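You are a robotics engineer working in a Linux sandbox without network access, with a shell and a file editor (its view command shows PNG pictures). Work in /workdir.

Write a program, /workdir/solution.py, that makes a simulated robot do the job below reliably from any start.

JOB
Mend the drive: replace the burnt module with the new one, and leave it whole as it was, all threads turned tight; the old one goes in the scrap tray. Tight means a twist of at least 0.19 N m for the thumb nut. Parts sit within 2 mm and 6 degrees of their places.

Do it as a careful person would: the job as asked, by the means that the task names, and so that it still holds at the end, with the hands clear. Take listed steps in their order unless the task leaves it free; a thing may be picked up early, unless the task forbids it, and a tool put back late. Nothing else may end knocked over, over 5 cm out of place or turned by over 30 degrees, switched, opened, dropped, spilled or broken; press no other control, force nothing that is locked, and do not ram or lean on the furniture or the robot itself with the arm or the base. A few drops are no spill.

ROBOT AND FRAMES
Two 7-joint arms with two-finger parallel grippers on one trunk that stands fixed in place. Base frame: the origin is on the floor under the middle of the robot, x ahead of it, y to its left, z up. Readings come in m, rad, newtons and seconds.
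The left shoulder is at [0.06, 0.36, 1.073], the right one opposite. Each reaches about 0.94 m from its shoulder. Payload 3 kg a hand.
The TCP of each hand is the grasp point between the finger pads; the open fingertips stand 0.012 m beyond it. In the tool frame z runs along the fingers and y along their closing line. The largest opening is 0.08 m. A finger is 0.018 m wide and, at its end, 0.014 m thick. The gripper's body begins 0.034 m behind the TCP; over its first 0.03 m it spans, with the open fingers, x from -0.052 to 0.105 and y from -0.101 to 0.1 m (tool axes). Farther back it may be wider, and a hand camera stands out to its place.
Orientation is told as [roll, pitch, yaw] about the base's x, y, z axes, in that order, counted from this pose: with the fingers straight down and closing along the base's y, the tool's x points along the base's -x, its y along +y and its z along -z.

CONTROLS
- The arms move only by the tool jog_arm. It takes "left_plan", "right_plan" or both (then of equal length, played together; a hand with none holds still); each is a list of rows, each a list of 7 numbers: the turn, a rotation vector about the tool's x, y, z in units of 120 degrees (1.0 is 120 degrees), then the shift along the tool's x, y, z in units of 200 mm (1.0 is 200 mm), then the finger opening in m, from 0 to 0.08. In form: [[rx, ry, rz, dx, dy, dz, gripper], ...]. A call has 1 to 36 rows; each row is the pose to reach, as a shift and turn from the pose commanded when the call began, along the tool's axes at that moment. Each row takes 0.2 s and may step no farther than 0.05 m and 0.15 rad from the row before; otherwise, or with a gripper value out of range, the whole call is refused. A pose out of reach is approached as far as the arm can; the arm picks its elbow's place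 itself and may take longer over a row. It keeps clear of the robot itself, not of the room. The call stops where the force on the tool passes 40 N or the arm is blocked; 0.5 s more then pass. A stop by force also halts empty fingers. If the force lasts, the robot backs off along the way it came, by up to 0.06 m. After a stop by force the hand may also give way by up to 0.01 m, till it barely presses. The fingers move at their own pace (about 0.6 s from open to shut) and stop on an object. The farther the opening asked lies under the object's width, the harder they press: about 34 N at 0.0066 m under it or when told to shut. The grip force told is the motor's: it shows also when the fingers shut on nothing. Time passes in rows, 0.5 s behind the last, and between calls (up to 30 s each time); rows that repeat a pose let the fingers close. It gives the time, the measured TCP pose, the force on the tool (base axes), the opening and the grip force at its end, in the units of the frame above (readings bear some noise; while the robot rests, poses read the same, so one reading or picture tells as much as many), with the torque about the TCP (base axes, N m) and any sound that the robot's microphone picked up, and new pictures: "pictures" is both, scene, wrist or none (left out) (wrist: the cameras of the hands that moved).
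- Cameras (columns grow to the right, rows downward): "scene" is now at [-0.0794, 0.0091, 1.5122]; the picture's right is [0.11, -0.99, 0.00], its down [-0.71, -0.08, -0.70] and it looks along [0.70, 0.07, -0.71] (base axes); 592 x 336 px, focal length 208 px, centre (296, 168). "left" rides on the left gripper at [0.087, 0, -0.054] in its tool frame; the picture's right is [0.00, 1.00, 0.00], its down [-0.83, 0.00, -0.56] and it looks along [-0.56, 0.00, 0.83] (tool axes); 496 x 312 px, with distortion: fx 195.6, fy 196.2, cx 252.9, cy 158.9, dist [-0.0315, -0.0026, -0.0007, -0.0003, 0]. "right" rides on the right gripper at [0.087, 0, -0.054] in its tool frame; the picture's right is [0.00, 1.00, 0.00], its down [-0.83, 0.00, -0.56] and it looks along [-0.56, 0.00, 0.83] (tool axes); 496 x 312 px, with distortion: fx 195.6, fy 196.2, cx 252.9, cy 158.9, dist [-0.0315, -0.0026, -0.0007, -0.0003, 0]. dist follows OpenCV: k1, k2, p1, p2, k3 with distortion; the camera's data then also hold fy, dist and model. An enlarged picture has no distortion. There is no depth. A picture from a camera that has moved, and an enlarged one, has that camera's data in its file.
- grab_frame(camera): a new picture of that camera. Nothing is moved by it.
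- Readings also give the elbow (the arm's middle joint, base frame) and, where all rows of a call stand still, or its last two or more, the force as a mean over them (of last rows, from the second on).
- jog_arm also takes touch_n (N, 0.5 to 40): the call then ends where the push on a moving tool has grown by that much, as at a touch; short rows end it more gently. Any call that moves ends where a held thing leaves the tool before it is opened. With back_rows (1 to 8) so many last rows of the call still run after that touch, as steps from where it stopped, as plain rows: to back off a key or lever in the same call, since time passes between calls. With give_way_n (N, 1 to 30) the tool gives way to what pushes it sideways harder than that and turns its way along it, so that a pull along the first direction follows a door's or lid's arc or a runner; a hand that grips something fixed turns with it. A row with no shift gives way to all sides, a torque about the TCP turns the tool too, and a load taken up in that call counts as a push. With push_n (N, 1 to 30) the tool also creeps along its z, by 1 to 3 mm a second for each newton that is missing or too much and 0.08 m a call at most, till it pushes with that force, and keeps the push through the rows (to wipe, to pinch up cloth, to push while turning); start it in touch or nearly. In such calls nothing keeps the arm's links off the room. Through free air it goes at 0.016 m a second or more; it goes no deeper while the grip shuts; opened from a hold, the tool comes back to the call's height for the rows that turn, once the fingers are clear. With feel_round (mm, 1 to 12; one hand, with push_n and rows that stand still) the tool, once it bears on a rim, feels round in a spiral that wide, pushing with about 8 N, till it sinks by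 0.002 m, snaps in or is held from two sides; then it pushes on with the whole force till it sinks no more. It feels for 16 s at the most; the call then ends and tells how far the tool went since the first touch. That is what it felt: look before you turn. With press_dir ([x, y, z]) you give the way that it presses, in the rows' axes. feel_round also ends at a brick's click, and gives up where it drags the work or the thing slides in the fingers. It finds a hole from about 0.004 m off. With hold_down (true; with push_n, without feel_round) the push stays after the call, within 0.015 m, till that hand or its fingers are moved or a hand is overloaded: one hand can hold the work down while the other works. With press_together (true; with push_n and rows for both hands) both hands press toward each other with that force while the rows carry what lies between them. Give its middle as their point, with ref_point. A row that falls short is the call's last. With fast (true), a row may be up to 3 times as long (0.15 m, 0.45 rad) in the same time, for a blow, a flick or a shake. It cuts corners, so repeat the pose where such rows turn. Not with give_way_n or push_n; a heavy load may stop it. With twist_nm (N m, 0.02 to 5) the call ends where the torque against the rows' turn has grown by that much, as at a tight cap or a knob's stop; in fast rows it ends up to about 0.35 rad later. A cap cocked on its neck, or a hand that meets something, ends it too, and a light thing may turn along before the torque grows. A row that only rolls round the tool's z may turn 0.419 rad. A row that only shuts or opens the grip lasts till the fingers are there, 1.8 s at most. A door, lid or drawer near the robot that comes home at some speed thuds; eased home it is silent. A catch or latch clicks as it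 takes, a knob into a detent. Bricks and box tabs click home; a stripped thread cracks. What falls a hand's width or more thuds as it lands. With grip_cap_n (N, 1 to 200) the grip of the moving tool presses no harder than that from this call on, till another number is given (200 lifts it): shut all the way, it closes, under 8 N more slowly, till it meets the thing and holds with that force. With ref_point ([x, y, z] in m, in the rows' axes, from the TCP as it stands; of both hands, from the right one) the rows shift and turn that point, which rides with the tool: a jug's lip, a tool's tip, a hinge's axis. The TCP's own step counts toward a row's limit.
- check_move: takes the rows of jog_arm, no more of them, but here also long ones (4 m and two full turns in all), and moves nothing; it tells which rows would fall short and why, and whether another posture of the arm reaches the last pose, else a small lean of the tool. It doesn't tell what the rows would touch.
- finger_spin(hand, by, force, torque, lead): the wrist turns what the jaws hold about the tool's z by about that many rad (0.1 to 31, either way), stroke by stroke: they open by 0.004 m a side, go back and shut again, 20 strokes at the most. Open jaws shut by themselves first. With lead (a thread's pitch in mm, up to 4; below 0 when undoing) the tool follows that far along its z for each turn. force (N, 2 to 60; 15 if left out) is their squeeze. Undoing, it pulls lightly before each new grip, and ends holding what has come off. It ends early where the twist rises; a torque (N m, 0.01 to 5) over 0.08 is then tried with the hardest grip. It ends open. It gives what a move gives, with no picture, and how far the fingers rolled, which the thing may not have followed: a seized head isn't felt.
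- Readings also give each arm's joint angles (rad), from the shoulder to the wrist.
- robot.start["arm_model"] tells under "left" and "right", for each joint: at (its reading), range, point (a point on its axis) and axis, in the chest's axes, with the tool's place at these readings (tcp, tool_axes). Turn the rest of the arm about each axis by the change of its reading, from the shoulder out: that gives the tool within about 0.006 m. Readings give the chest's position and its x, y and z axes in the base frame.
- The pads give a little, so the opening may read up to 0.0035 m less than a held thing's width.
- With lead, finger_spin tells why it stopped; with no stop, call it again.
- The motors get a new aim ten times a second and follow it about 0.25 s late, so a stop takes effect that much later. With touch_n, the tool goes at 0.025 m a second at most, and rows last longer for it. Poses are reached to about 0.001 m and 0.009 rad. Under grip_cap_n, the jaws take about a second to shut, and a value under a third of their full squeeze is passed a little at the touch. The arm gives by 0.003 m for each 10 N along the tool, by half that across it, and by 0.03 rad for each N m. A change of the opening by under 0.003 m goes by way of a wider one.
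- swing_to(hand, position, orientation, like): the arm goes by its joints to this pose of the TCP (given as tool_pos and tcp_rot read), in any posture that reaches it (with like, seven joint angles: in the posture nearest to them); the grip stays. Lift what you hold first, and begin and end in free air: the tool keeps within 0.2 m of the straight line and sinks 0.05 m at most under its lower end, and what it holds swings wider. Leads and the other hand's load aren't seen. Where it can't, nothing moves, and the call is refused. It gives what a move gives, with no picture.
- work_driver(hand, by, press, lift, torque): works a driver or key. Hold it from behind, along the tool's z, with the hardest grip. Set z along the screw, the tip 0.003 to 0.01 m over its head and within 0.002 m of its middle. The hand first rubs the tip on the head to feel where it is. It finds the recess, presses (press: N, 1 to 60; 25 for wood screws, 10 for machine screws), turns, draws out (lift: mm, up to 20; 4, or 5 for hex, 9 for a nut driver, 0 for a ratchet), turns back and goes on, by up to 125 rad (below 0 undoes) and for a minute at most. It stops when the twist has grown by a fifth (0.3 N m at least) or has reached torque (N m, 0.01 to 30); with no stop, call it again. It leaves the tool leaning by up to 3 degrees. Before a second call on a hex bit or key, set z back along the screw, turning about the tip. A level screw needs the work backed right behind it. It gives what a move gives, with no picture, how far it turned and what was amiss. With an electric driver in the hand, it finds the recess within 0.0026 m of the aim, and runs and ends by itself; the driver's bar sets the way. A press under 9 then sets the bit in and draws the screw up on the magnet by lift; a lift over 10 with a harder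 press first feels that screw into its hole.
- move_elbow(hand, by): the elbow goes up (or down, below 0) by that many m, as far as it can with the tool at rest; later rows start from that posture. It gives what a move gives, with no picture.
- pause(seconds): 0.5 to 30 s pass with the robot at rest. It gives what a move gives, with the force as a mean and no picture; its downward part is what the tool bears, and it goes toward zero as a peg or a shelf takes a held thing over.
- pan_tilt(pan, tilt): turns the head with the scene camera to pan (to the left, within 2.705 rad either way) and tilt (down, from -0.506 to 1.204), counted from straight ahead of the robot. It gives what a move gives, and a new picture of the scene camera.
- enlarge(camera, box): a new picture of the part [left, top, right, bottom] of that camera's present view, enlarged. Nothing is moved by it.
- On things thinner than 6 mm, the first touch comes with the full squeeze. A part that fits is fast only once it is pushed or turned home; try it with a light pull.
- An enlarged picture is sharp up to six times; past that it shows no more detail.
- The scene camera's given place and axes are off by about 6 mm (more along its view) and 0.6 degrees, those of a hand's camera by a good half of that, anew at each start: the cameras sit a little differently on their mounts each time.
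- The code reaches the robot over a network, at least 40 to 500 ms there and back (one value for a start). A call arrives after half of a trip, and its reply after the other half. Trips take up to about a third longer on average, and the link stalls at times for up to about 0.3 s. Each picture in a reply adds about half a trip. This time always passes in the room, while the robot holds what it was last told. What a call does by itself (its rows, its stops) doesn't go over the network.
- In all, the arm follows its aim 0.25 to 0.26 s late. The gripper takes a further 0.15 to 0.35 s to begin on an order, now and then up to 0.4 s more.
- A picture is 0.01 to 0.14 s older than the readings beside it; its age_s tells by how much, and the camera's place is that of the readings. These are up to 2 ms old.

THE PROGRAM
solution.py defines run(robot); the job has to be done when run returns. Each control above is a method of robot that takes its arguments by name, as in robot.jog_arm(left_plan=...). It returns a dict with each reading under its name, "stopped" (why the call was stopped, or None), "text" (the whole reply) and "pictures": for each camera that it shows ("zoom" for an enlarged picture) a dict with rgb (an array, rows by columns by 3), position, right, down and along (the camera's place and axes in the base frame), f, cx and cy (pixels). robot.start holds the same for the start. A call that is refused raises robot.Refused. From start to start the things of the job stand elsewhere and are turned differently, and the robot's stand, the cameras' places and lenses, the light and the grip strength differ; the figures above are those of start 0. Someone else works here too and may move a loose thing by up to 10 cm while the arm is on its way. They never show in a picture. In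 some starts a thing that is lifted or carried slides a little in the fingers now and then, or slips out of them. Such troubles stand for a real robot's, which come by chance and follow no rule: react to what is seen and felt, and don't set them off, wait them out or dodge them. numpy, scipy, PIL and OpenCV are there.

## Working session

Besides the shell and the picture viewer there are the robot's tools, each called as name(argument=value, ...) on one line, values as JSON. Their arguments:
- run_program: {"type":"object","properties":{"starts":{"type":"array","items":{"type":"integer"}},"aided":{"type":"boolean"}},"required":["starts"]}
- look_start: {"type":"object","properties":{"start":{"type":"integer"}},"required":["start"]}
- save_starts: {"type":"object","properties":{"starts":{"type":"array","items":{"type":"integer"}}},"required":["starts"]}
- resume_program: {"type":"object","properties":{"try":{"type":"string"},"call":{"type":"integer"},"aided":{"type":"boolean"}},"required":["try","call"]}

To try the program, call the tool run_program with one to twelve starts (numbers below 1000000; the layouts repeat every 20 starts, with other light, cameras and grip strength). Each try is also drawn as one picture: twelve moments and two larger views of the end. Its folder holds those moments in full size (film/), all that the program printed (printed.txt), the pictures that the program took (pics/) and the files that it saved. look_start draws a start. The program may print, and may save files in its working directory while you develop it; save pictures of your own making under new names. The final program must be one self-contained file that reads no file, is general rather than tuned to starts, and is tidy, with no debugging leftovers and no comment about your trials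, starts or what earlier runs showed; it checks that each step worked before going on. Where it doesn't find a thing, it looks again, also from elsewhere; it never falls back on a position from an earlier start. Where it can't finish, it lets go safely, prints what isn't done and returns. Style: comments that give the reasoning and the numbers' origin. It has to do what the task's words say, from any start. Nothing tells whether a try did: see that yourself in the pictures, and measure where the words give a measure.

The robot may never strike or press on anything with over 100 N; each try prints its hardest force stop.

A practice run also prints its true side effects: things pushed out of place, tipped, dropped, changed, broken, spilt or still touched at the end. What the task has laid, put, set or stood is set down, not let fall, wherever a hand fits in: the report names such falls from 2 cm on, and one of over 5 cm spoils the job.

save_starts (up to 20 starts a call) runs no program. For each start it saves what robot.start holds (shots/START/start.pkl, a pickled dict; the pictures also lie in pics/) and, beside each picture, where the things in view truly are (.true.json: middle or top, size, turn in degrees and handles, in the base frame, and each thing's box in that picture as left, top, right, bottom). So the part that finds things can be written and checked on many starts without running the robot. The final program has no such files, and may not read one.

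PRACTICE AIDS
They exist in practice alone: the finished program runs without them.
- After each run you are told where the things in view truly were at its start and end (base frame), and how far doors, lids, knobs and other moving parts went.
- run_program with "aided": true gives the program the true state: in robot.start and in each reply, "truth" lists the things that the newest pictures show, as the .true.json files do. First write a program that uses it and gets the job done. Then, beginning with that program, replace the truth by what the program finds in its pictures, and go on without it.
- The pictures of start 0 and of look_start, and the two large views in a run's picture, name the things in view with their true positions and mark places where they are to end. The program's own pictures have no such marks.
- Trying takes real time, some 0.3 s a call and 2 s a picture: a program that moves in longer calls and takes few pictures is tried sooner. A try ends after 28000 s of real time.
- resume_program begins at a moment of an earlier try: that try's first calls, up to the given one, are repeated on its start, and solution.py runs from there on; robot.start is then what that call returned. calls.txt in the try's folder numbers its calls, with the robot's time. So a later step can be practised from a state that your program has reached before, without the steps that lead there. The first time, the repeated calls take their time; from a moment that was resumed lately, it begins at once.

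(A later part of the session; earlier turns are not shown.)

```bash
        self.mount, self.balance, self.offsets = frame(), 1.0, []
        self.drive = Thing("drive", drive_shape(), (150, 110, 20), ("blue", "yellow"), symmetry=1)
        self.tray = Thing("scrap tray", tray_shape(), (110, 90, 25), ("red",))
        self.plate = Thing("spares plate", plate_shape(), (70, 60, 8), ("pink", "copper"))
        self.burnt, self.new = module("burnt module", ("dark",)), module("new module", ("pale", "copper"))
        self.layers = [layer("heat sink", sink_shape(), 24, ("pale", "dark"), 34, 20),
                       layer("fan", fan_shape(), 15, ("dark", "red"), 58, 14.5),
                       layer("finger guard", guard_shape(), 10, ("yellow",), 73, 13.5)]
        self.nuts = [thumb_nut("first nut", 1), thumb_nut("second nut", -1)]
        self.parts = [self.burnt, self.new, *self.layers, *self.nuts]
        for part in (self.burnt, *self.layers, *self.nuts):
            part.carrier, part.local = self.drive, part.seat
        self.note_offset(self.lens)

    @property
    def held(self):
        return next((part for part in self.parts if part.carrier is self.hand), None)

    def group(self, thing):
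        """The thing and what it carries."""
        return [thing] + [part for part in self.parts if part.carrier is thing]

    def bodies(self, but=()):
        """(shape, pose) of what stands on the bench and has been found."""
        return [(thing.shape, thing.pose) for thing in (self.drive, self.tray, self.plate, *self.parts)
                if thing not in but and thing.carrier is not self.hand and not thing.lost
                and (thing.carrier or thing).local is not None]

    # ------------------------------------------------------------ pictures

    def note_offset(self, picture):
        """The camera's told pose is steadier than the tool's reading, so the tool's pose is taken from it."""
        told = Camera(picture, self.mount).told
        self.offsets.append(inv(self.hand.pose) @ told)
        mean = np.mean(self.offsets, 0)
        self.offset = frame(mean[:3, 3], Rotation.from_matrix(mean[:3, :3]).as_matrix())
        self.hand.pose = told @ inv(self.offset)

    def look(self, points=None):
        """A picture of the hand's camera, enlarged round the points if any are given."""
        if points is None:
            picture = self.robot.grab_frame(camera="left")["pictures"]["left"]
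        else:
            camera = Camera(self.lens, self.mount)
            camera.told = self.hand.pose @ self.offset
            pixels = np.clip(camera.project(points), 0, camera.size)
            half = camera.size / 2 * np.clip((np.ptp(pixels, axis=0) / camera.size).max(), 0.25, 1)
            middle = np.clip((pixels.min(0) + pixels.max(0)) / 2, half, camera.size - half)
            box = [int(round(side)) for side in (*(middle - half), *(middle + half))]
            picture = self.robot.enlarge(camera="left", box=box)["pictures"]["zoom"]
        self.note_offset(picture)
        view = View(picture, self.mount, self.balance)
        view.hand = [(fingers_shape(self.hand.gap), self.hand.pose)]
        if self.held:
            view.hand.append((self.held.shape, self.held.pose))
        return view

    def look_at(self, thing, margin=0.012):
        around = grid([-margin, margin], [-margin, margin], [-margin / 2, margin / 2])
        points = np.vstack([hull for member in self.group(thing) for hull in member.shape.hulls(member.pose)])
        return self.look((points[:, None] + around).reshape(-1, 3))

    # ------------------------------------------------------------ fitting

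    def match(self, views, thing, poses, shifts, step, freedom, axes=None, keep=3):
        """The best fit, (score, pose), of the thing near any of the poses and shifts."""
        parts = [(member.shape, frame() if member is thing else member.local) for member in self.group(thing)]
        for view in views:
            view.others = self.bodies(but=self.group(thing))
        fits = [refine(views, parts, pose, freedom, axes, slack=max(0.6 * step, 1.5 * MM))
                for pose in scan(views[0], parts, poses, shifts, step, keep)]
        fits = [(score * self.colour_share(views[0], thing, pose), pose) for score, pose in fits]
        return max(fits, key=lambda fit: fit[0], default=(0.0, poses[0]))

    @staticmethod
    def colour_share(view, thing, pose):
        """1 if the thing's colours cover a good part of it. Glare and mirrored mat may take the rest."""
        points = carry(pose, (thing.filling(thing.size[1] / 8) - UP * thing.size[2]) * (0.8, 0.8, 0.5) + UP * thing.size[2])
        points = points[view.shows(points)]
        if len(points) < 10:
            return 0.0
        return min(1.0, sample(view.coloured(*thing.colours), view.project(points)[None]).mean() / 0.25)

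    @staticmethod
    def turned_as_before(thing, pose):
        """Of the poses that look alike, the one nearest to how the thing stood (or to the base's axes)."""
        before = frame() if thing.local is None else thing.pose
        count = thing.symmetry or 360
        return min((pose @ turn(UP * 2 * np.pi * k / count) for k in range(count)), key=lambda p: apart(p, before)[1])

    def spot(self, thing, view=None):
        """Measure a thing that stands within some 10 mm of where it is expected. False if it doesn't."""
        view = view or self.look_at(thing)
        step = 2 * MM
        swings = spread(8 * DEG, min(4 * DEG, 2 * step / thing.size[0])) if thing.symmetry else [0]
        poses = [standing(thing.pose[:3, 3], yaw) @ frame(axes=thing.pose[:3, :3]) for yaw in swings]
        freedom = LEVEL if thing.symmetry else LEVEL * (1, 1, 0, 1, 1, 1)
        score, pose = self.match([view], thing, poses, grid(spread(0.01, step), spread(0.01, step), [0]), step, freedom)
        if score < SEEN:
            return False
        thing.put(pose, thing.carrier)
        if len(self.group(thing)) > 1:  # what it carries has some play, so its own edges have the last word
            view.others = self.bodies(but=[thing])
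            thing.put(refine([view], [(thing.shape, frame())], pose, LEVEL, slack=0.6 * MM)[1])
        return True

    def nut_height(self, nut, view):
        """How high over its seat the nut stands on its stud, or None if it isn't there."""
        seat = self.drive.pose @ nut.seat
        freedom = np.array([0.01, 0.01, 0, 0.2 * MM, 0.2 * MM, 2 * MM])
        score, pose = self.match([view], nut, [seat], grid([0], [0], np.arange(-2, 12) * MM), MM, freedom)
        if score < SEEN:
            return None
        height = pose[2, 3] - seat[2, 3]
        nut.put(standing(seat[:3, 3] + UP * height, yaw_of(nut.pose)), self.drive)
        return height

    def inspect_load(self):
        """Measure how the load sits in the fingers; it may have slid or swung about the closing line."""
        thing = self.held
        view = self.look_at(thing)
        view.hand = view.hand[:1]
        poses = [self.hand.pose @ turn((0, swing, 0)) @ thing.local for swing in spread(20 * DEG, 4 * DEG)]
        shifts = grid(spread(9 * MM, 1.5 * MM), [0], spread(9 * MM, 1.5 * MM)) @ self.hand.pose[:3, :3].T
        score, pose = self.match([view], thing, poses, shifts, 1.5 * MM, PINCHED, self.hand.pose, keep=4)
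        if score < SEEN:
            raise Trouble(f"the {thing.name} isn't seen in the fingers")
        thing.put(pose, self.hand)

    # ------------------------------------------------------------ searching

    def likely_places(self, view, thing):
        """Where patches of the thing's colours and size lie, as points on whatever is under them."""
        others = [part for part in self.parts if part not in self.group(thing) and not part.lost
                  and (part.carrier or part).local is not None]
        hidden = [(part.shape, part.pose) for part in others] + view.hand
        hidden = hull_mask(view.size, [view.project(hull) for shape, pose in hidden for hull in shape.hulls(pose)])
        half = thing.size[2] / 2
        chart = self.bench.chart(view, view.coloured(*thing.colours) * (1 - hidden), half)
        chart *= self.bench.top & (self.bench.strangers == 0)
        side = thing.size[1] / self.bench.CELL
        patch = cv2.GaussianBlur(chart, (0, 0), side / 3) - cv2.GaussianBlur(chart, (0, 0), side)
        rows, columns = np.nonzero((patch == cv2.dilate(patch, np.ones((int(side) | 1,) * 2))) & (patch > 0.06))
        relief = self.bench.relief(self.bodies(but=self.group(thing)), 0)
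        places = []
        for k in np.argsort(-patch[rows, columns])[:5]:
            low = self.bench.places[rows[k], columns[k]] + UP * half
            ray = low + np.outer(np.linspace(0.1, 0, 101) / (view.eye[2] - low[2]), view.eye - low)
            floor = self.bench.at(relief, ray)
            hit = np.argmax(ray[:, 2] - half <= floor + 1e-5) if thing in self.parts else -1
            places.append(ray[hit] - UP * half)
        return places

    @staticmethod
    def resting_poses(thing, place, tips, step):
        """The thing over the place, tipped in each of these ways and at all headings."""
        poses = []
        for tip in tips:
            tipped = turn(tip) @ frame(-UP * thing.size[2] / 2)
            low = min(hull[:, 2].min() for hull in thing.shape.hulls(tipped))
            flat = abs(tipped[2, 2]) > 0.99
            sweep = 2 * np.pi / (thing.symmetry or np.inf) if flat else 2 * np.pi
            yaws = np.arange(0, sweep + 1e-6, min(15 * DEG, 2.5 * step / thing.size[0]))
            poses += [standing(place - UP * low, yaw) @ tipped for yaw in yaws]
        return poses

    def search(self, view, thing, tips=((0, 0, 0),), freedom=LEVEL):
        """The best fit, (score, pose), of the thing anywhere in the picture."""
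        reach = 0.006 + thing.size[0] / 8
        step = reach / 6
        shifts = grid(spread(reach, step), spread(reach, step), [0])
        fits = [self.match([view], thing, self.resting_poses(thing, place, tips, step), shifts, step, freedom,
                           keep=3 + 2 * len(tips)) for place in self.likely_places(view, thing)]
        return max(fits, key=lambda fit: fit[0], default=(0.0, frame()))

    def seek(self, thing):
        """Find a thing that was moved or has fallen: from above its last place, then from round about."""
        last = thing.pose[:3, 3]
        is_part = thing in self.parts
        if is_part:
            thing.put(thing.pose)
            thing.lost = True
        for ahead, aside, wrist in ((0, 0, -0.5), (0, 0, -2.2), (0, 0, 1.2), (-0.12, 0.15, -0.5), (-0.12, -0.15, -0.5),
                                    (0.1, 0.15, 0), (0.1, -0.15, -1)):
            heading = standing(last, bearing(last) + wrist)
            self.travel(tool(within_reach([*carry(heading, (ahead - 0.03, aside, 0))[:2], BENCH + 0.2]), yaw_of(heading)))
            view = self.look()
            if is_part:  # these may have been moved as well, and the part may lie on one of them
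                for support in (self.drive, self.tray, self.plate):
                    if support.local is not None and view.shows(support.middle[None] + UP * 0.1 * 0).any():
                        self.notice(support, view)
            for tips in (LYING, LEANING) if is_part else (LYING[:1],):
                score, pose = self.search(view, thing, tips, LOOSE if is_part else LEVEL)
                if score >= SEEN and self.confirm(thing, pose, view):
                    return
        raise Trouble(f"the {thing.name} isn't found")

    def notice(self, thing, view):
        """Update a large thing's place from a wide picture, if that shows it."""
        if not self.spot(thing, view):
            score, pose = self.search(view, thing)
            if score >= SEEN:
                thing.put(self.turned_as_before(thing, pose))

    def confirm(self, thing, pose, wide):
        """Check a find from close by. Two directions of view settle how a loose part lies."""
        before, lost = thing.pose, thing.lost
        pose = self.turned_as_before(thing, pose)
        if thing not in self.parts:
            thing.put(pose)
            self.hover(thing, yaw_of(self.hand.pose))
            if self.spot(thing):
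                return True
        else:
            thing.put(pose)
            views = []
            for wrist in (-1.5, 0.2):
                self.hover(thing, bearing(thing.middle) + wrist)
                views.insert(0, self.look_at(thing, 0.02))
            rays = [(thing.middle - wide.eye) / length(thing.middle - wide.eye) * way for way in spread(0.03, 0.003)]
            shifts = (np.array(rays)[:, None] + grid(spread(4 * MM, 2 * MM), spread(4 * MM, 2 * MM), [0])).reshape(-1, 3)
            score, pose = self.match(views, thing, [pose], shifts, 2 * MM, LOOSE, keep=5)
            if score >= SEEN:
                thing.put(pose)
                return True
        thing.put(before)
        thing.lost = lost
        return False

    # ------------------------------------------------------------ moving about

    def cloud(self, opening):
        """The hand and its load as points in the tool's frame."""
        if self.held:
            return np.vstack([hand_cloud(self.hand.gap), carry(self.held.local, self.held.filling(4 * MM))])
        return np.vstack([hand_cloud(opening), hand_cloud(self.hand.gap)])

    def check_load(self):
        thing = self.held
        if thing and self.hand.gap < self.grasped - 0.006:
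            thing.put(thing.pose)
            thing.lost = True
            raise Trouble(f"the {thing.name} slipped out of the fingers")

    def go(self, *path, **options):
        """A move through free air."""
        stopped = self.hand.move(*path, **options)
        self.check_load()
        if stopped:
            raise Trouble(f"the arm was stopped: {stopped}")

    def touch(self, target, force, step=2 * MM):
        """A slow move that ends at a touch. Returns how far it fell short."""
        self.hand.move(target, step=step, touch_n=force)
        self.check_load()
        return self.hand.pose[2, 3] - target[2, 3]

    def settle(self, target):
        """The joints stick, so a move ends up to some mm off; small moves take that out."""
        for _ in range(3):
            self.go(target, step=0.01)
            distance, angle = apart(self.hand.pose, target)
            if distance < 0.7 * MM and angle < 0.008:
                return
        if distance > 3 * MM or angle > 0.03:
            raise Trouble("the hand doesn't get to its place")

    def travel(self, target, opening=None):
        """Go there as low as is safe, so that a load that slips has no long fall."""
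        cloud = self.cloud(self.hand.opening if opening is None else opening)
        relief = self.bench.relief(self.bodies(), 8 * MM)
        poses = [self.hand.pose, *between(self.hand.pose, target, 0.008, 0.07)]
        lowest = np.array([pose[2, 3] - self.bench.headroom(relief, carry(pose, cloud)) + SPARE for pose in poses])
        lowest[1:-1] = np.maximum(lowest[1:-1], np.maximum(lowest[:-2], lowest[2:]))  # the arm cuts corners
        lowest[[0, -1]] = np.maximum(lowest[[0, -1]], (poses[0][2, 3], target[2, 3]))
        corners = [0]  # of a string drawn taut over these heights
        while corners[-1] < len(poses) - 1:
            slopes = (lowest[corners[-1] + 1:] - lowest[corners[-1]]) / np.arange(1, len(poses) - corners[-1])
            corners.append(len(poses) - 1 - int(np.argmax(np.round(slopes[::-1], 5))))
        path = [raised(poses[k], lowest[k] - poses[k][2, 3]) for k in corners] + [target]
        path = [pose for last, pose in zip(poses[:1] + path, path) if pose is target or max(apart(last, pose)) > 1e-3]
        self.go(*path, opening=opening, step=0.025 if self.held else 0.04)

    def hover(self, thing, yaw, opening=WIDE):
        """Stand over the thing where the camera sees all of it between the fingers."""
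        top = max(hull[:, 2].max() for member in self.group(thing.carrier or thing)
                  for hull in member.shape.hulls(member.pose))
        pose = tool(within_reach([*thing.middle[:2], top + 0.05]), yaw)
        relief = self.bench.relief(self.bodies(), 8 * MM)
        room = self.bench.headroom(relief, carry(pose, self.cloud(opening)))
        self.travel(raised(pose, max(0, SPARE - room)), None if self.held else opening)

    def awkwardness(self, pose, cloud, relief):
        """A cost, about in m of extra way, for a tool pose that is cramped, far out or much turned."""
        return (30 * max(0, -self.bench.headroom(relief, carry(pose, cloud)))
                + 30 * max(0, stretch_of(pose) - REACH)
                + 2 * max(0, abs(wrist_of(pose) - WRIST_MIDDLE) - WRIST_PLAY - 0.2)
                + 0.02 * abs(wrist_of(pose) - self.hand.wrist))


# How a fallen part may lie: on a face, or else propped on something.
LYING = [(0, 0, 0), (np.pi, 0, 0), (np.pi / 2, 0, 0), (0, np.pi / 2, 0)]
LEANING = [angle * DEG * np.array(axis) for axis in ((1, 0, 0), (0, 1, 0)) for angle in (22, 45, 68, 112, 135, 158)]


E
cat > src/g_job.py <<'E'
# ---------------------------------------------------------------- the job

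STROKE = 2 * WRIST_PLAY + 0.012  # three quarters of a turn, so that the pads meet flats again
PITCH = 1 * MM  # of the studs' thread, which is a little over six turns long
NUT_OPEN = 0.035
NUT_HOLD = 0.0205  # a light hold for running the nut, which lets it find its own axis
TIGHT = 0.32  # N m; 0.19 is asked, the reading is good to 0.03 and the drive itself turns at about 0.43


class Job(Scene):

    # ------------------------------------------------------------ first look

    def find_bench(self):
        """Find the mat with the head's camera. Returns its near part's middle and the heading across it."""
        picture = self.robot.start["pictures"]["scene"]
        for pan in (0.2, -0.3, 0.7, None):
            if self.bench.see_mat([View(picture, frame())]):
                near = self.bench.places[self.bench.mat & (length(self.bench.places[..., :2] - SHOULDER) < REACH)]
                if len(near):
                    sides = np.diff(self.bench.corners[:3], axis=0)
                    across = sides[np.argmin(length(sides))]
                    return near.mean(0), wrap(np.arctan2(across[1], across[0]), np.pi)
            if pan is not None:
                picture = self.robot.pan_tilt(pan=pan, tilt=0.8)["pictures"]["scene"]
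        raise Trouble("the bench isn't found")

    def survey(self):
        """Look over the bench from high up until the drive, the tray and the new module are found."""
        middle, yaw = self.find_bench()
        wanted, views = (self.drive, self.tray, self.plate, self.new), []
        for ahead, aside, swing in ((-0.09, 0.14, 0), (-0.09, -0.12, 0), (-0.02, 0, 0.8), (-0.02, 0, -0.8), (0, -0.2, 0)):
            place = carry(standing(middle, yaw), (ahead, aside, 0.31))  # the leaflets are 0.27 m high
            self.go(tool(within_reach(place), yaw + swing), opening=WIDE)
            if not views:
                view = self.look()
                green = view.coloured("green") > 0
                if green.mean() > 0.05:
                    self.balance = MAT_RGB / np.median(view.rgb[green] * 255, 0)
            views.append(self.look())
            if len(views) < 2 or not self.bench.see_mat(views):
                continue
            for thing in wanted:
                score, pose = max((self.search(view, thing) for view in views), key=lambda fit: fit[0])
                if score >= SEEN:
                    thing.put(self.turned_as_before(thing, pose))
            if all(thing.local is not None for thing in wanted if thing is not self.plate):
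                return views
        raise Trouble("not found: " + ", ".join(thing.name for thing in wanted if thing.local is None))

    def calibrate(self, wide):
        """Fit the camera's mount and the drive's pose together, in pictures from all round the drive.

        Turning the hand tells the mount's shift from the drive's; moving it does so for their headings.
        """
        views = []
        for wrist, aside, height in ((0.4, 0.03, 0.16), (-1.3, -0.03, 0.14), (-3.0, 0.02, 0.15)):
            heading = standing(self.drive.pose[:3, 3], bearing(self.drive.middle) + wrist)
            self.travel(tool(within_reach(carry(heading, (0, aside, height))), yaw_of(heading)))
            views.append(self.look_at(self.drive, 0.02))
        parts = [(member.shape, frame() if member is self.drive else member.local) for member in self.group(self.drive)]
        fits = [self.match([view], self.drive, [self.drive.pose], grid(*[spread(0.016, 0.002)] * 3), 2 * MM,
                           np.array([0.01, 0.01, 0.03, 3 * MM, 3 * MM, 3 * MM])) for view in views]
        if min(score for score, _ in fits) < SEEN:
            raise Trouble("the drive isn't where it was seen")
        # Each picture alone puts the drive a little elsewhere: by the mount's shift, turned with the hand.
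        rows = np.vstack([np.hstack([np.eye(3)[:, :2], -view.pose[:3, :3]]) for view in views])
        seen = np.concatenate([pose[:3, 3] - self.drive.pose[:3, 3] for _, pose in fits])
        solved = np.linalg.lstsq(rows, seen, rcond=None)[0]
        pose = standing(self.drive.pose[:3, 3] + (*solved[:2], 0), yaw_of(fits[0][1]))
        for group in (views, views + wide):
            mount = self.mount @ frame(solved[2:]) if group is views else views[0].mount
            for view in group:
                view.mount, view.others = mount, []
            score, pose = refine(group, parts, pose, LEVEL, slack=2 * MM, mount_freedom=MOUNT)
        if score < SEEN:
            raise Trouble("the camera can't be calibrated")
        self.mount = views[0].mount
        self.drive.put(pose)
        return views

    def get_bearings(self):
        Hand(self.robot, "right").move(tool((0.35, -0.40, 1.15), 0))  # out of the left arm's way
        wide = self.survey()
        close = self.calibrate(wide)
        for thing in (self.tray, self.plate, self.new):
            if thing.local is not None:
                any(self.spot(thing, view) for view in reversed(wide))
        self.bench.see_mat(wide + close)
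        self.bench.see_strangers(wide + close, self.bodies())
        self.home = self.drive.pose

    # ------------------------------------------------------------ taking and setting down

    def find_drive(self, view=None):
        """Measure the drive from where the hand is. False if it had to be searched for."""
        if self.spot(self.drive, view):
            return True
        self.seek(self.drive)
        return False

    def locate(self, thing):
        """Measure a part from the hand's place above it, or search for it."""
        if thing.lost:
            self.seek(thing)
        elif thing.carrier is self.drive:
            view = self.look_at(self.drive)
            if self.find_drive(view) and not self.spot(thing, view):
                self.seek(thing)
        elif not self.spot(thing):
            self.seek(thing)

    def best_grip(self, thing, goal):
        cloud, relief = hand_cloud(thing.width + 0.01), self.bench.relief(self.bodies(but=[thing]), 0)
        return min(thing.grips, key=lambda grip: sum(self.awkwardness(pose @ grip, cloud, relief)
                                                     for pose in (thing.pose, goal) if pose is not None))

    def shut_on(self, thing, grip, width):
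        self.hand.grip(0.0)
        if abs(self.hand.gap + 0.001 - width) > 0.003:  # the pads give about 1 mm
            raise Trouble(f"the fingers didn't close on the {thing.name}")
        self.grasped = self.hand.gap
        thing.put(self.hand.pose @ inv(grip), self.hand)

    def pick(self, thing, goal=None):
        """Take a part from wherever it is, with a grip that also suits the goal pose, and lift it clear."""
        for _ in range(6):
            if not thing.lost:
                grip = self.best_grip(thing, goal)
                self.hover(thing, yaw_of(thing.pose @ grip))
            expected, was_lost = thing.pose, thing.lost
            self.locate(thing)
            if tilt_of(thing.pose) > 6 * DEG:
                self.stand_up(thing)
            elif not was_lost and np.all(np.array(apart(expected, thing.pose)) < (0.012, 12 * DEG)):
                break
        else:
            raise Trouble(f"the {thing.name} doesn't stay put")
        is_module, on_drive = thing in (self.burnt, self.new), self.is_on_drive(thing)
        target = thing.pose @ grip
        above = thing.size[2] + 0.017 - grip[2, 3]  # the fingertips 5 mm over its top
        opening = thing.width + (0.010 if is_module else 0.016)
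        if is_module and on_drive:  # the fingers pass the studs by 2 mm only, so they come in from the side
            self.travel(backed(target, 0.03, above + 0.01), opening)
            self.settle(backed(target, 0.004, above))
        else:
            self.travel(raised(target, above + 0.012), opening)
            self.settle(raised(target, above))
        if self.touch(target, 10, step=4 * MM) > 3 * MM:
            raise Trouble(f"the fingers met something on the way to the {thing.name}")
        if length((self.hand.pose - target)[:3, 3]) > 0.8 * MM:
            self.go(target)
        if thing in self.nuts:
            self.find_flats()
        self.shut_on(thing, grip, thing.width)
        self.lift(on_drive)
        self.inspect_load()

    def is_on_drive(self, thing):
        return np.all(np.abs(carry(inv(self.drive.pose), thing.middle)[:2]) < self.drive.size[:2] / 2)

    def lift(self, on_drive):
        """Straight up: off the studs if it may be on them, else just clear of the ground."""
        thing, start = self.held, self.hand.pose
        if not on_drive:
            self.go(raised(start, SPARE + 0.004), step=0.006)
        elif thing in (self.burnt, self.new):
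            self.go(raised(start, 0.016), backed(start, 0.01, 0.018), step=0.005)
            self.go(backed(start, 0.06, 0.018), step=0.02)
        else:
            self.go(raised(start, BENCH + STUD_TOP * MM + SPARE + 0.002 - thing.pose[2, 3]), step=0.006)

    def release(self, carrier=None, back=0.0):
        thing = self.held
        thing.put(thing.pose, carrier)
        self.hand.grip(min(WIDE, self.hand.gap + 0.011))
        self.go(backed(self.hand.pose, back, 0.012), backed(self.hand.pose, 3 * back, 0.03), step=0.01)

    def set_down(self, goal, carrier=None):
        """Lower the load until it stands at the goal pose, and let go."""
        thing = self.held
        target = goal @ inv(thing.local)
        if apart(self.hand.pose, raised(target, SPARE))[0] > 0.015:
            self.go(raised(target, SPARE), step=0.01)
        self.go(raised(target, 0.006), step=0.01) if False else None
        if self.touch(raised(target, -2 * MM), 5) > 6 * MM:
            raise Trouble(f"something is in the way under the {thing.name}")
        thing.put(frame((*thing.pose[:2, 3], goal[2, 3]), goal[:3, :3]), self.hand)
        self.release(carrier)

    def parking_place(self):
        """A pose for the load on free mat near the drive, with room for the hand and away from the edge."""
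        thing, bench = self.held, self.bench
        relief, cloud = bench.relief(self.bodies(), 6 * MM), hand_cloud(min(WIDE, thing.width + 0.02))
        room = bench.distance(bench.mat & (relief < BENCH + MM))
        radius = max(thing.size[0] / 2, 0.034)  # the open fingers need that much round a small part
        cost = (length(bench.places - self.hand.pose[:3, 3] * (1, 1, 0) - UP * BENCH)
                + 6 * np.maximum(0, radius + 0.015 - room) + 2 * np.maximum(0, 0.1 - bench.distance(bench.top))
                + 30 * np.maximum(0, length(bench.places[..., :2] - SHOULDER) - REACH + 0.02))
        cost = np.where(room > radius, cost, np.inf)[::5, ::5]
        nearest = [k for k in np.argsort(cost, axis=None)[:120] if np.isfinite(cost.flat[k])]
        if not nearest:
            raise Trouble(f"there is no room to set the {thing.name} down")
        options = [(cost.flat[k], standing(bench.places[::5, ::5].reshape(-1, 3)[k], yaw_of(thing.pose) + swing))
                   for k in nearest for swing in spread(np.pi / 2, np.pi / 4)]
        return min(options, key=lambda o: o[0] + self.awkwardness(o[1] @ inv(thing.local), cloud, relief))[1]

    def park(self):
        goal = self.parking_place()
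        self.travel(raised(goal @ inv(self.held.local), SPARE + 0.004))
        self.inspect_load()
        try:
            self.set_down(goal)
        except Trouble:
            self.bench.mat &= length(self.bench.places - goal[:3, 3]) > 0.03
            raise

    def stand_up(self, thing):
        raise Trouble(f"the {thing.name} doesn't lie upright")

    # ------------------------------------------------------------ the parts' ways

    def set_aside(self, thing):
        self.pick(thing)
        self.park()

    def scrap(self, thing):
        """Lay the burnt module in the middle of the tray."""
        self.pick(thing)
        for _ in range(3):
            cloud, relief = hand_cloud(thing.width + 0.012), self.bench.relief(self.bodies(), 2 * MM)
            goals = [self.tray.pose @ standing(UP * 4 * MM, yaw) for yaw in np.arange(24) * 15 * DEG]
            goal = min(goals, key=lambda pose: self.awkwardness(pose @ inv(thing.local), cloud, relief))
            self.travel(raised(goal @ inv(thing.local), 0.05))
            expected = self.tray.pose
            if not self.spot(self.tray):
                self.seek(self.tray)
            elif apart(expected, self.tray.pose)[0] < 0.015:
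                break
        else:
            raise Trouble("the tray doesn't stay put")
        self.inspect_load()
        self.set_down(self.tray.pose @ inv(expected) @ goal, self.tray)
        self.hover(thing, yaw_of(self.hand.pose))
        view = self.look_at(self.tray)
        if not (self.spot(self.tray, view) and self.spot(thing, view)):
            self.seek(thing)
        if not self.is_in_tray(thing):
            raise Trouble(f"the {thing.name} isn't in the tray")

    def is_in_tray(self, thing):
        x, y, z = carry(inv(self.tray.pose), thing.middle)
        return abs(x) < 0.04 and abs(y) < 0.03 and z < 0.022

    def line_up(self, aim):
        """Bring the load to the tool pose aim(), as measured anew from there in pictures of load and drive."""
        for _ in range(4):
            before = aim()
            self.inspect_load()
            if not self.find_drive():
                raise Trouble("the drive was moved")
            self.settle(aim())
            if apart(before, aim())[0] < 2 * MM:
                return

    def fit(self, thing):
        """Lower a layer over the studs, or the new module into its socket."""
        is_module = thing is self.new
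        self.pick(thing, self.drive.pose @ thing.seat)
        cloud, relief = hand_cloud(self.hand.gap), self.bench.relief(self.bodies(), 0)
        seat = min((thing.seat @ turn(UP * flip) for flip in (0, np.pi)),
                   key=lambda s: self.awkwardness(self.drive.pose @ s @ inv(thing.local), cloud, relief)
                   + 0.2 * apart(s, thing.seat)[1] / np.pi)  # the same way round as it was, if the arm can

        def seated():
            return self.drive.pose @ seat @ inv(thing.local)

        mouth = 4 * MM if is_module else STUD_TOP * MM - seat[2, 3]  # where it first meets socket or studs
        if is_module:
            self.travel(backed(seated(), 0.06, mouth + SPARE))
            self.inspect_load()
            self.check_hold()
            self.go(backed(seated(), 0.008, mouth + 0.009), step=0.015)
        else:
            self.travel(raised(seated(), mouth + SPARE + 0.002))
        for miss in ((0, 0), (0, 0), (1, 0), (-1, 0), (0, 1), (0, -1)):
            self.line_up(lambda: raised(seated(), mouth + 0.004))
            self.check_hold()
            target = frame(self.drive.pose[:3, :2] @ miss * MM) @ seated()
            if any(miss):
                self.settle(raised(target, mouth + 0.004))
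            short = self.touch(raised(target, max(mouth - 0.005, 0)), 10, step=1.5 * MM)
            if short < 2 * MM and not is_module:
                short = self.touch(target, 12, step=4 * MM)
            if short < 2 * MM:
                self.touch(raised(target, -1.5 * MM), 6, step=MM)
                break
            self.go(raised(self.hand.pose, target[2, 3] + mouth + 0.006 - self.hand.pose[2, 3]), step=0.005)
        else:
            raise Trouble(f"the {thing.name} doesn't go down to its place")
        thing.put(self.drive.pose @ seat, self.hand)
        self.release(self.drive, back=0.004 if is_module else 0.0)
        self.hover(thing, yaw_of(self.hand.pose))
        self.check_seated(thing)

    def check_hold(self):
        """A load that has slid far is better set down and taken anew."""
        distance, angle = min((apart(inv(self.held.local), grip) for grip in self.held.grips), key=lambda gap: gap[1])
        if distance > 0.007 or angle > 8 * DEG:
            raise Trouble(f"the {self.held.name} has slid in the fingers")

    def check_seated(self, thing):
        view = self.look_at(self.drive)
        if not (self.find_drive(view) and self.spot(thing, view)):
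            thing.lost = thing.carrier is not self.drive
            raise Trouble(f"the {thing.name} isn't seen in its place")
        distance, angle = apart(thing.local, thing.seat)
        if distance > 1.9 * MM or abs(wrap(angle, np.pi)) > 5 * DEG:
            raise Trouble(f"the {thing.name} sits {distance / MM:.1f} mm off its place")

    # ------------------------------------------------------------ the nuts

    def slide_drive(self, position):
        """Take the whole drive by its stack and slide it along the mat."""
        fan = self.layers[1]
        grip = self.best_grip(fan, None)
        self.hover(self.drive, yaw_of(fan.pose @ grip))
        if not self.find_drive():
            raise Trouble("the drive was moved")
        target = raised(fan.pose @ grip, 0.001)
        self.travel(raised(target, 0.04), 0.07)
        self.settle(raised(target, 0.028))
        if self.touch(target, 10, step=4 * MM) > 3 * MM:
            raise Trouble("the fingers met something on the way to the drive")
        self.hand.grip(0.0)
        start, way = self.hand.pose, (position - self.drive.pose[:3, 3]) * (1, 1, 0)
        self.go(raised(start, 0.002), frame(way) @ raised(start, 0.002), frame(way) @ start, step=0.003)
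        self.drive.put(frame((self.hand.pose - start)[:3, 3] * (1, 1, 0)) @ self.drive.pose)
        self.hand.grip(0.07)
        self.go(raised(self.hand.pose, 0.045), step=0.015)
        self.hover(self.drive, yaw_of(self.hand.pose))
        self.find_drive()

    def bring_within_reach(self):
        """Turning a nut needs the hand upright over it, which a stretched arm can't do."""
        far = max((carry(self.drive.pose, nut.seat[:3, 3])[:2] - SHOULDER for nut in self.nuts), key=length)
        if length(far) > REACH + 0.008:
            self.slide_drive(self.drive.pose[:3, 3] - np.array([*far, 0]) * (1 - (REACH - 0.002) / length(far)))

    def nut_grip(self, nut, wrist):
        """The tool pose at the nut, on its flats, with the last joint as near to that angle as they allow."""
        yaw = bearing(nut.middle) + wrist
        return tool(carry(nut.pose, nut.grips[0][:3, 3]), yaw + wrap(yaw_of(nut.pose) - yaw, np.pi / 4))

    def find_flats(self):
        """Across its corners the nut is 1.5 mm wider, and the hold is unsteady."""
        self.hand.grip(NUT_HOLD)
        if self.hand.gap > 0.0246:
            self.hand.roll(np.sign(self.hand.wrist - WRIST_MIDDLE) * np.pi / 8, NUT_OPEN)

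    def straddle(self, nut, wrist):
        """Bring the open fingers round a nut on its stud. False if there is no nut on that stud."""
        self.bring_within_reach()
        for _ in range(3):
            self.travel(raised(self.nut_grip(nut, wrist), 0.04), 0.06)
            view = self.look_at(self.drive)
            if self.find_drive(view):
                break
        if self.nut_height(nut, view) is None:
            return False
        target = self.nut_grip(nut, wrist)
        self.go(raised(target, 0.016), opening=NUT_OPEN + 0.003)
        self.settle(raised(target, 0.016))
        if self.touch(target, 10, step=4 * MM) > 3 * MM:
            raise Trouble(f"the fingers met something on the way to the {nut.name}")
        self.settle(target)
        return True

    def unscrew(self, nut):
        """Undo a nut stroke by stroke until a light pull lifts it, and set it aside."""
        if nut.lost or nut.carrier is not self.drive or not self.straddle(nut, WRIST_MIDDLE - WRIST_PLAY + 0.1):
            return self.set_aside(nut)
        self.find_flats()
        turns_left = 6.2 - (nut.local[2, 3] - nut.seat[2, 3]) / PITCH
        for stroke in range(15):
            if self.hand.roll(-STROKE, NUT_HOLD if stroke else 0.0, PITCH):  # the first one breaks it loose
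                raise Trouble(f"the {nut.name} doesn't turn")
            turns_left -= STROKE / (2 * np.pi)
            if turns_left < 0:
                on_thread = self.hand.pose
                if not self.hand.move(raised(on_thread, 5 * MM), step=MM, touch_n=3.5):
                    break
                self.hand.move(on_thread)
            self.hand.roll(STROKE, NUT_OPEN)
        else:
            raise Trouble(f"the {nut.name} doesn't come off")
        self.shut_on(nut, nut.grips[0], nut.width)
        self.lift(on_drive=True)
        self.inspect_load()
        self.park()

    def start_nut(self, nut):
        """Set a nut on its stud and turn it until the thread has taken it."""
        self.bring_within_reach()
        self.pick(nut)
        stud = nut.seat[:3, 3] * (1, 1, 0) + UP * STUD_TOP * MM

        def over_stud(height):
            tip = carry(self.drive.pose, stud) + UP * height
            upright = tool((0, 0, 0), bearing(tip) + WRIST_MIDDLE + WRIST_PLAY)
            return frame(tip - carry(upright, nut.local[:3, 3])) @ upright

        self.travel(over_stud(SPARE + 0.002))
        self.line_up(lambda: over_stud(0.004))
        if length(nut.local[:2, 3]) > 1.5 * MM or nut.local[2, 3] > 0.022 or np.pi - tilt_of(nut.local) > 4 * DEG:
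            raise Trouble(f"the {nut.name} has slid in the fingers")
        self.touch(over_stud(-0.005), 5, step=1.5 * MM)
        self.hand.roll(STROKE, 0.0, step=0.3, push_n=4)
        self.check_load()
        if nut.pose[2, 3] > BENCH + STUD_TOP * MM - 2 * MM:
            raise Trouble(f"the {nut.name} doesn't take the thread")
        nut.put(standing([*carry(self.drive.pose, stud)[:2], nut.pose[2, 3]], yaw_of(self.hand.pose)), self.drive)
        self.hand.roll(-STROKE, NUT_OPEN)

    def screw_on(self, nut, leave):
        """Run a nut down until it meets the guard, or stands less than leave over it."""
        if nut.lost or nut.carrier is not self.drive or not self.straddle(nut, WRIST_MIDDLE + WRIST_PLAY - 0.1):
            self.start_nut(nut)
        met = False
        for _ in range(16):
            view = self.look_at(self.drive)
            height = self.nut_height(nut, view) if self.find_drive(view) else None
            if height is None:
                raise Trouble(f"the {nut.name} isn't seen on its stud")
            if height < leave or (met and height < 1.5 * MM):
                return
            if met:
                self.unscrew(nut)
                raise Trouble(f"the {nut.name} was cocked")
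            target = tool(carry(nut.pose, nut.grips[0][:3, 3]), yaw_of(self.hand.pose))
            if apart(self.hand.pose, target)[0] > 0.8 * MM:
                self.go(target)
            self.hand.grip(NUT_HOLD)
            start = self.hand.wrist
            angle = min(STROKE, np.ceil(height / PITCH * 8) * np.pi / 4) if leave > 0 else STROKE
            options = {"push_n": 4, "step": 0.3} if height > 5.6 * MM else {"twist_nm": 0.12, "pitch": PITCH}
            met = bool(self.hand.roll(angle, NUT_HOLD, **options))
            nut.put(standing(nut.pose[:3, 3], yaw_of(self.hand.pose)), self.drive)
            self.hand.roll(-max(1, round((start - self.hand.wrist) / (np.pi / 4))) * np.pi / 4, NUT_OPEN)
        raise Trouble(f"the {nut.name} doesn't run down")

    def tighten(self, nut):
        """Turn a nut with the hardest grip until it twice sets the full twist against the hand."""
        near = apart(self.hand.pose, self.nut_grip(nut, self.hand.wrist))[0] < 3 * MM
        if not near and not self.straddle(nut, WRIST_MIDDLE + WRIST_PLAY - 0.1):
            raise Trouble(f"the {nut.name} isn't seen on its stud")
        self.find_flats()
        self.hand.grip(0.0)
        tight, bearing_on = 0, False
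        for _ in range(16):
            if self.hand.wrist < WRIST_MIDDLE - 0.3:
                self.hand.roll(-np.pi * 3 / 4, NUT_OPEN)
                self.hand.grip(0.0)
            if not bearing_on:
                bearing_on = bool(self.hand.roll(np.pi / 2, 0.0, PITCH, step=0.1, twist_nm=0.12))
                continue
            start = self.hand.wrist
            rise = float(np.clip(TIGHT - self.hand.twist, 0.12, 0.45))
            stopped = self.hand.roll(np.pi / 4, 0.0, step=0.03, twist_nm=rise)
            tight = tight + 1 if stopped and (not tight or start - self.hand.wrist < 0.2) else int(bool(stopped))
            bearing_on = bool(stopped)
            if tight == 2:
                break
        else:
            raise Trouble(f"the {nut.name} doesn't get tight")
        nut.put(standing(nut.pose[:3, 3], yaw_of(self.hand.pose)), self.drive)
        self.hand.grip(NUT_OPEN)
        self.go(raised(self.hand.pose, 0.03), step=0.01)

    # ------------------------------------------------------------ all of it

    def recover(self):
        """Empty the hand and get it clear, whatever it was doing."""
        self.check_load()
        if self.held:
            if self.is_on_drive(self.held) and self.held.pose[2, 3] < BENCH + STUD_TOP * MM + 0.005:
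                self.lift(on_drive=True)
            self.park()
        else:
            self.hand.grip(min(WIDE, max(self.hand.gap + 0.01, NUT_OPEN)))
            self.go(raised(self.hand.pose, 0.03), step=0.008)

    def attempt(self, action, *arguments, tries=6):
        for left in reversed(range(tries)):
            try:
                if left < tries - 1:
                    self.recover()
                return action(*arguments)
            except Trouble as trouble:
                print(f"{trouble}; trying again" if left else trouble)
                if not left:
                    raise

    def finish(self):
        """Slide the drive back if it was drawn far, check the whole once more, and take the hand away."""
        if apart(self.drive.pose, self.home)[0] > 0.04 and False:
            self.slide_drive(self.home[:3, 3])
        self.hover(self.drive, bearing(self.drive.middle) - 0.5)
        self.check_seated(self.layers[-1])

    def withdraw(self):
        self.travel(tool(within_reach([*(self.hand.pose[:2, 3] + SHOULDER) / 2 + (0.15, 0), BENCH + 0.3]), 0), WIDE)

    def steps(self):
        first, second = self.nuts
        return [("find the things", self.get_bearings),
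                *((f"take the {nut.name} off", self.unscrew, nut) for nut in self.nuts),
                *((f"lift the {part.name} off", self.set_aside, part) for part in reversed(self.layers)),
                ("scrap the burnt module", self.scrap, self.burnt),
                *((f"fit the {part.name}", self.fit, part) for part in (self.new, *self.layers)),
                # One nut alone only tips the stack, so the first waits just over the guard for the second.
                ("screw the first nut on", self.screw_on, first, 0.4 * MM),
                ("screw the second nut on", self.screw_on, second, -1 * MM),
                *((f"tighten the {nut.name}", self.tighten, nut) for nut in (second, first, second)),
                ("check the drive", self.finish)]


def run(robot):
    job = Job(robot)
    steps = job.steps()
    try:
        while steps:
            job.attempt(*steps[0][1:])
            steps.pop(0)
    except (Trouble, robot.Refused) as trouble:
        print(f"Stopped, as {trouble}. Not done: " + "; ".join(step[0] for step in steps))
    try:
        if steps:
            job.attempt(job.recover, tries=2)
        job.attempt(job.withdraw, tries=2)
    except (Trouble, robot.Refused):
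        print("The hand can't be taken clear.")
    if not steps:
        print("The drive is mended, both nuts are tight and the burnt module lies in the scrap tray.")
E
cat > dev/t10.py <<'E'
exec(open('/workdir/dev/vt.py').read())
class Fake: pass
ims=[]
for s in (0,2,3,4,5,6,8,9,14,15,17,19):
    r=Fake(); r.start=load(f'shots/{s}/start.pkl'); job=Job(r); t=time.time()
    mid,yaw=job.find_bench()
    p=load(f'runs/006_start{s}/sur_l.pkl'); v=View(p,frame()); g=v.coloured('green')>0; job.balance=MAT_RGB/np.median(v.rgb[g]*255,0); v=View(p,frame(),job.balance)
    v.hand=[(fingers_shape(.08),v.told@inv(job.offset))]
    job.bench.see_mat([v]); st=load(f'runs/006_start{s}/start.pkl'); TT=st['truth'] if 'truth' in st else st['extra']; out=[]
    for th,n in ((job.drive,'motor drive'),(job.tray,'scrap tray'),(job.plate,'spares plate'),(job.new,'new module')):
        sc,P=job.search(v,th); T=tpose(TT,n); th.put(job.turned_as_before(th,P))
        out.append('%s %.2f %4.1f %5.1f'%(n[:5],sc,apart(P,T)[0]*1e3,wrap(yaw_of(P)-yaw_of(T),2*np.pi/th.symmetry)/DEG))
    print(s,np.round(mid[:2],2),round(yaw/DEG),' | '.join(out),'%.1fs'%(time.time()-t),flush=True)
    job.bench.see_strangers([v],job.bodies()); R=job.bench.relief(job.bodies(),0)
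    im=np.dstack([np.clip((R-BENCH)*1500+(R>BENCH+.001)*60,0,255),job.bench.mat*150,job.bench.top*80]).astype(np.uint8); ims.append(cv2.resize(im.transpose(1,0,2)[::-1,::-1],None,fx=.65,fy=.65))
sheet(ims,4)
E
python dev/t10.py
```

```text
0 [0.67 0.18] -45 motor 0.61  2.6   0.9 | scrap 0.47  2.2   0.5 | spare 0.72  4.2   0.2 | new m 0.73  4.3   1.1 12.2s
2 [0.61 0.21] -44 motor 0.54  1.3   1.4 | scrap 0.53 12.0  -1.0 | spare 0.58  8.7   0.8 | new m 0.65  8.4   0.9 12.1s
3 [0.59 0.15] -44 motor 0.54  2.1   1.3 | scrap 0.57  4.3   0.8 | spare 0.67  6.4   0.6 | new m 0.58  7.0   1.2 12.5s
4 [0.6  0.19] -46 motor 0.54  2.7  -0.3 | scrap 0.57  6.8   1.2 | spare 0.61  3.0  -0.0 | new m 0.55  2.7   0.7 12.2s
5 [0.63 0.14] -45 motor 0.53  4.0   0.0 | scrap 0.54  3.7   0.3 | spare 0.63  3.2  -0.0 | new m 0.55 743.1  48.6 12.2s
6 [0.61 0.07] -46 motor 0.43  8.5  -2.8 | scrap 0.53 12.5  -1.1 | spare 0.60  9.9  -0.3 | new m 0.52  8.0   1.5 12.4s
8 [0.6  0.04] -45 motor 0.51  2.9   0.8 | scrap 0.53  7.0   1.5 | spare 0.60  4.0   0.9 | new m 0.51  4.6   1.8 12.6s
9 [0.59 0.16] -45 motor 0.52  3.3   0.4 | scrap 0.46  4.2  -0.2 | spare 0.67  3.8  -0.6 | new m 0.59  4.3   0.0 12.9s
14 [0.61 0.11] -45 motor 0.58  5.4   0.8 | scrap 0.56 10.0  -1.0 | spare 0.53  7.0   0.8 | new m 0.59  6.7   0.7 11.7s
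15 [0.61 0.08] -45 motor 0.59  4.2   0.2 | scrap 0.59  5.0   0.0 | spare 0.73  3.5  -0.7 | new m 0.64  4.0   1.0 11.9s
17 [0.63 0.08] -45 motor 0.49  2.3  -1.0 | scrap 0.57  2.0  -1.2 | spare 0.61  1.6  -0.6 | new m 0.40 628.1  87.2 12.7s
19 [0.6  0.01] -45 motor 0.56  0.9   0.7 | scrap 0.59  2.9   0.3 | spare 0.80  1.1   0.5 | new m 0.64  1.6   1.8 19.4s
```

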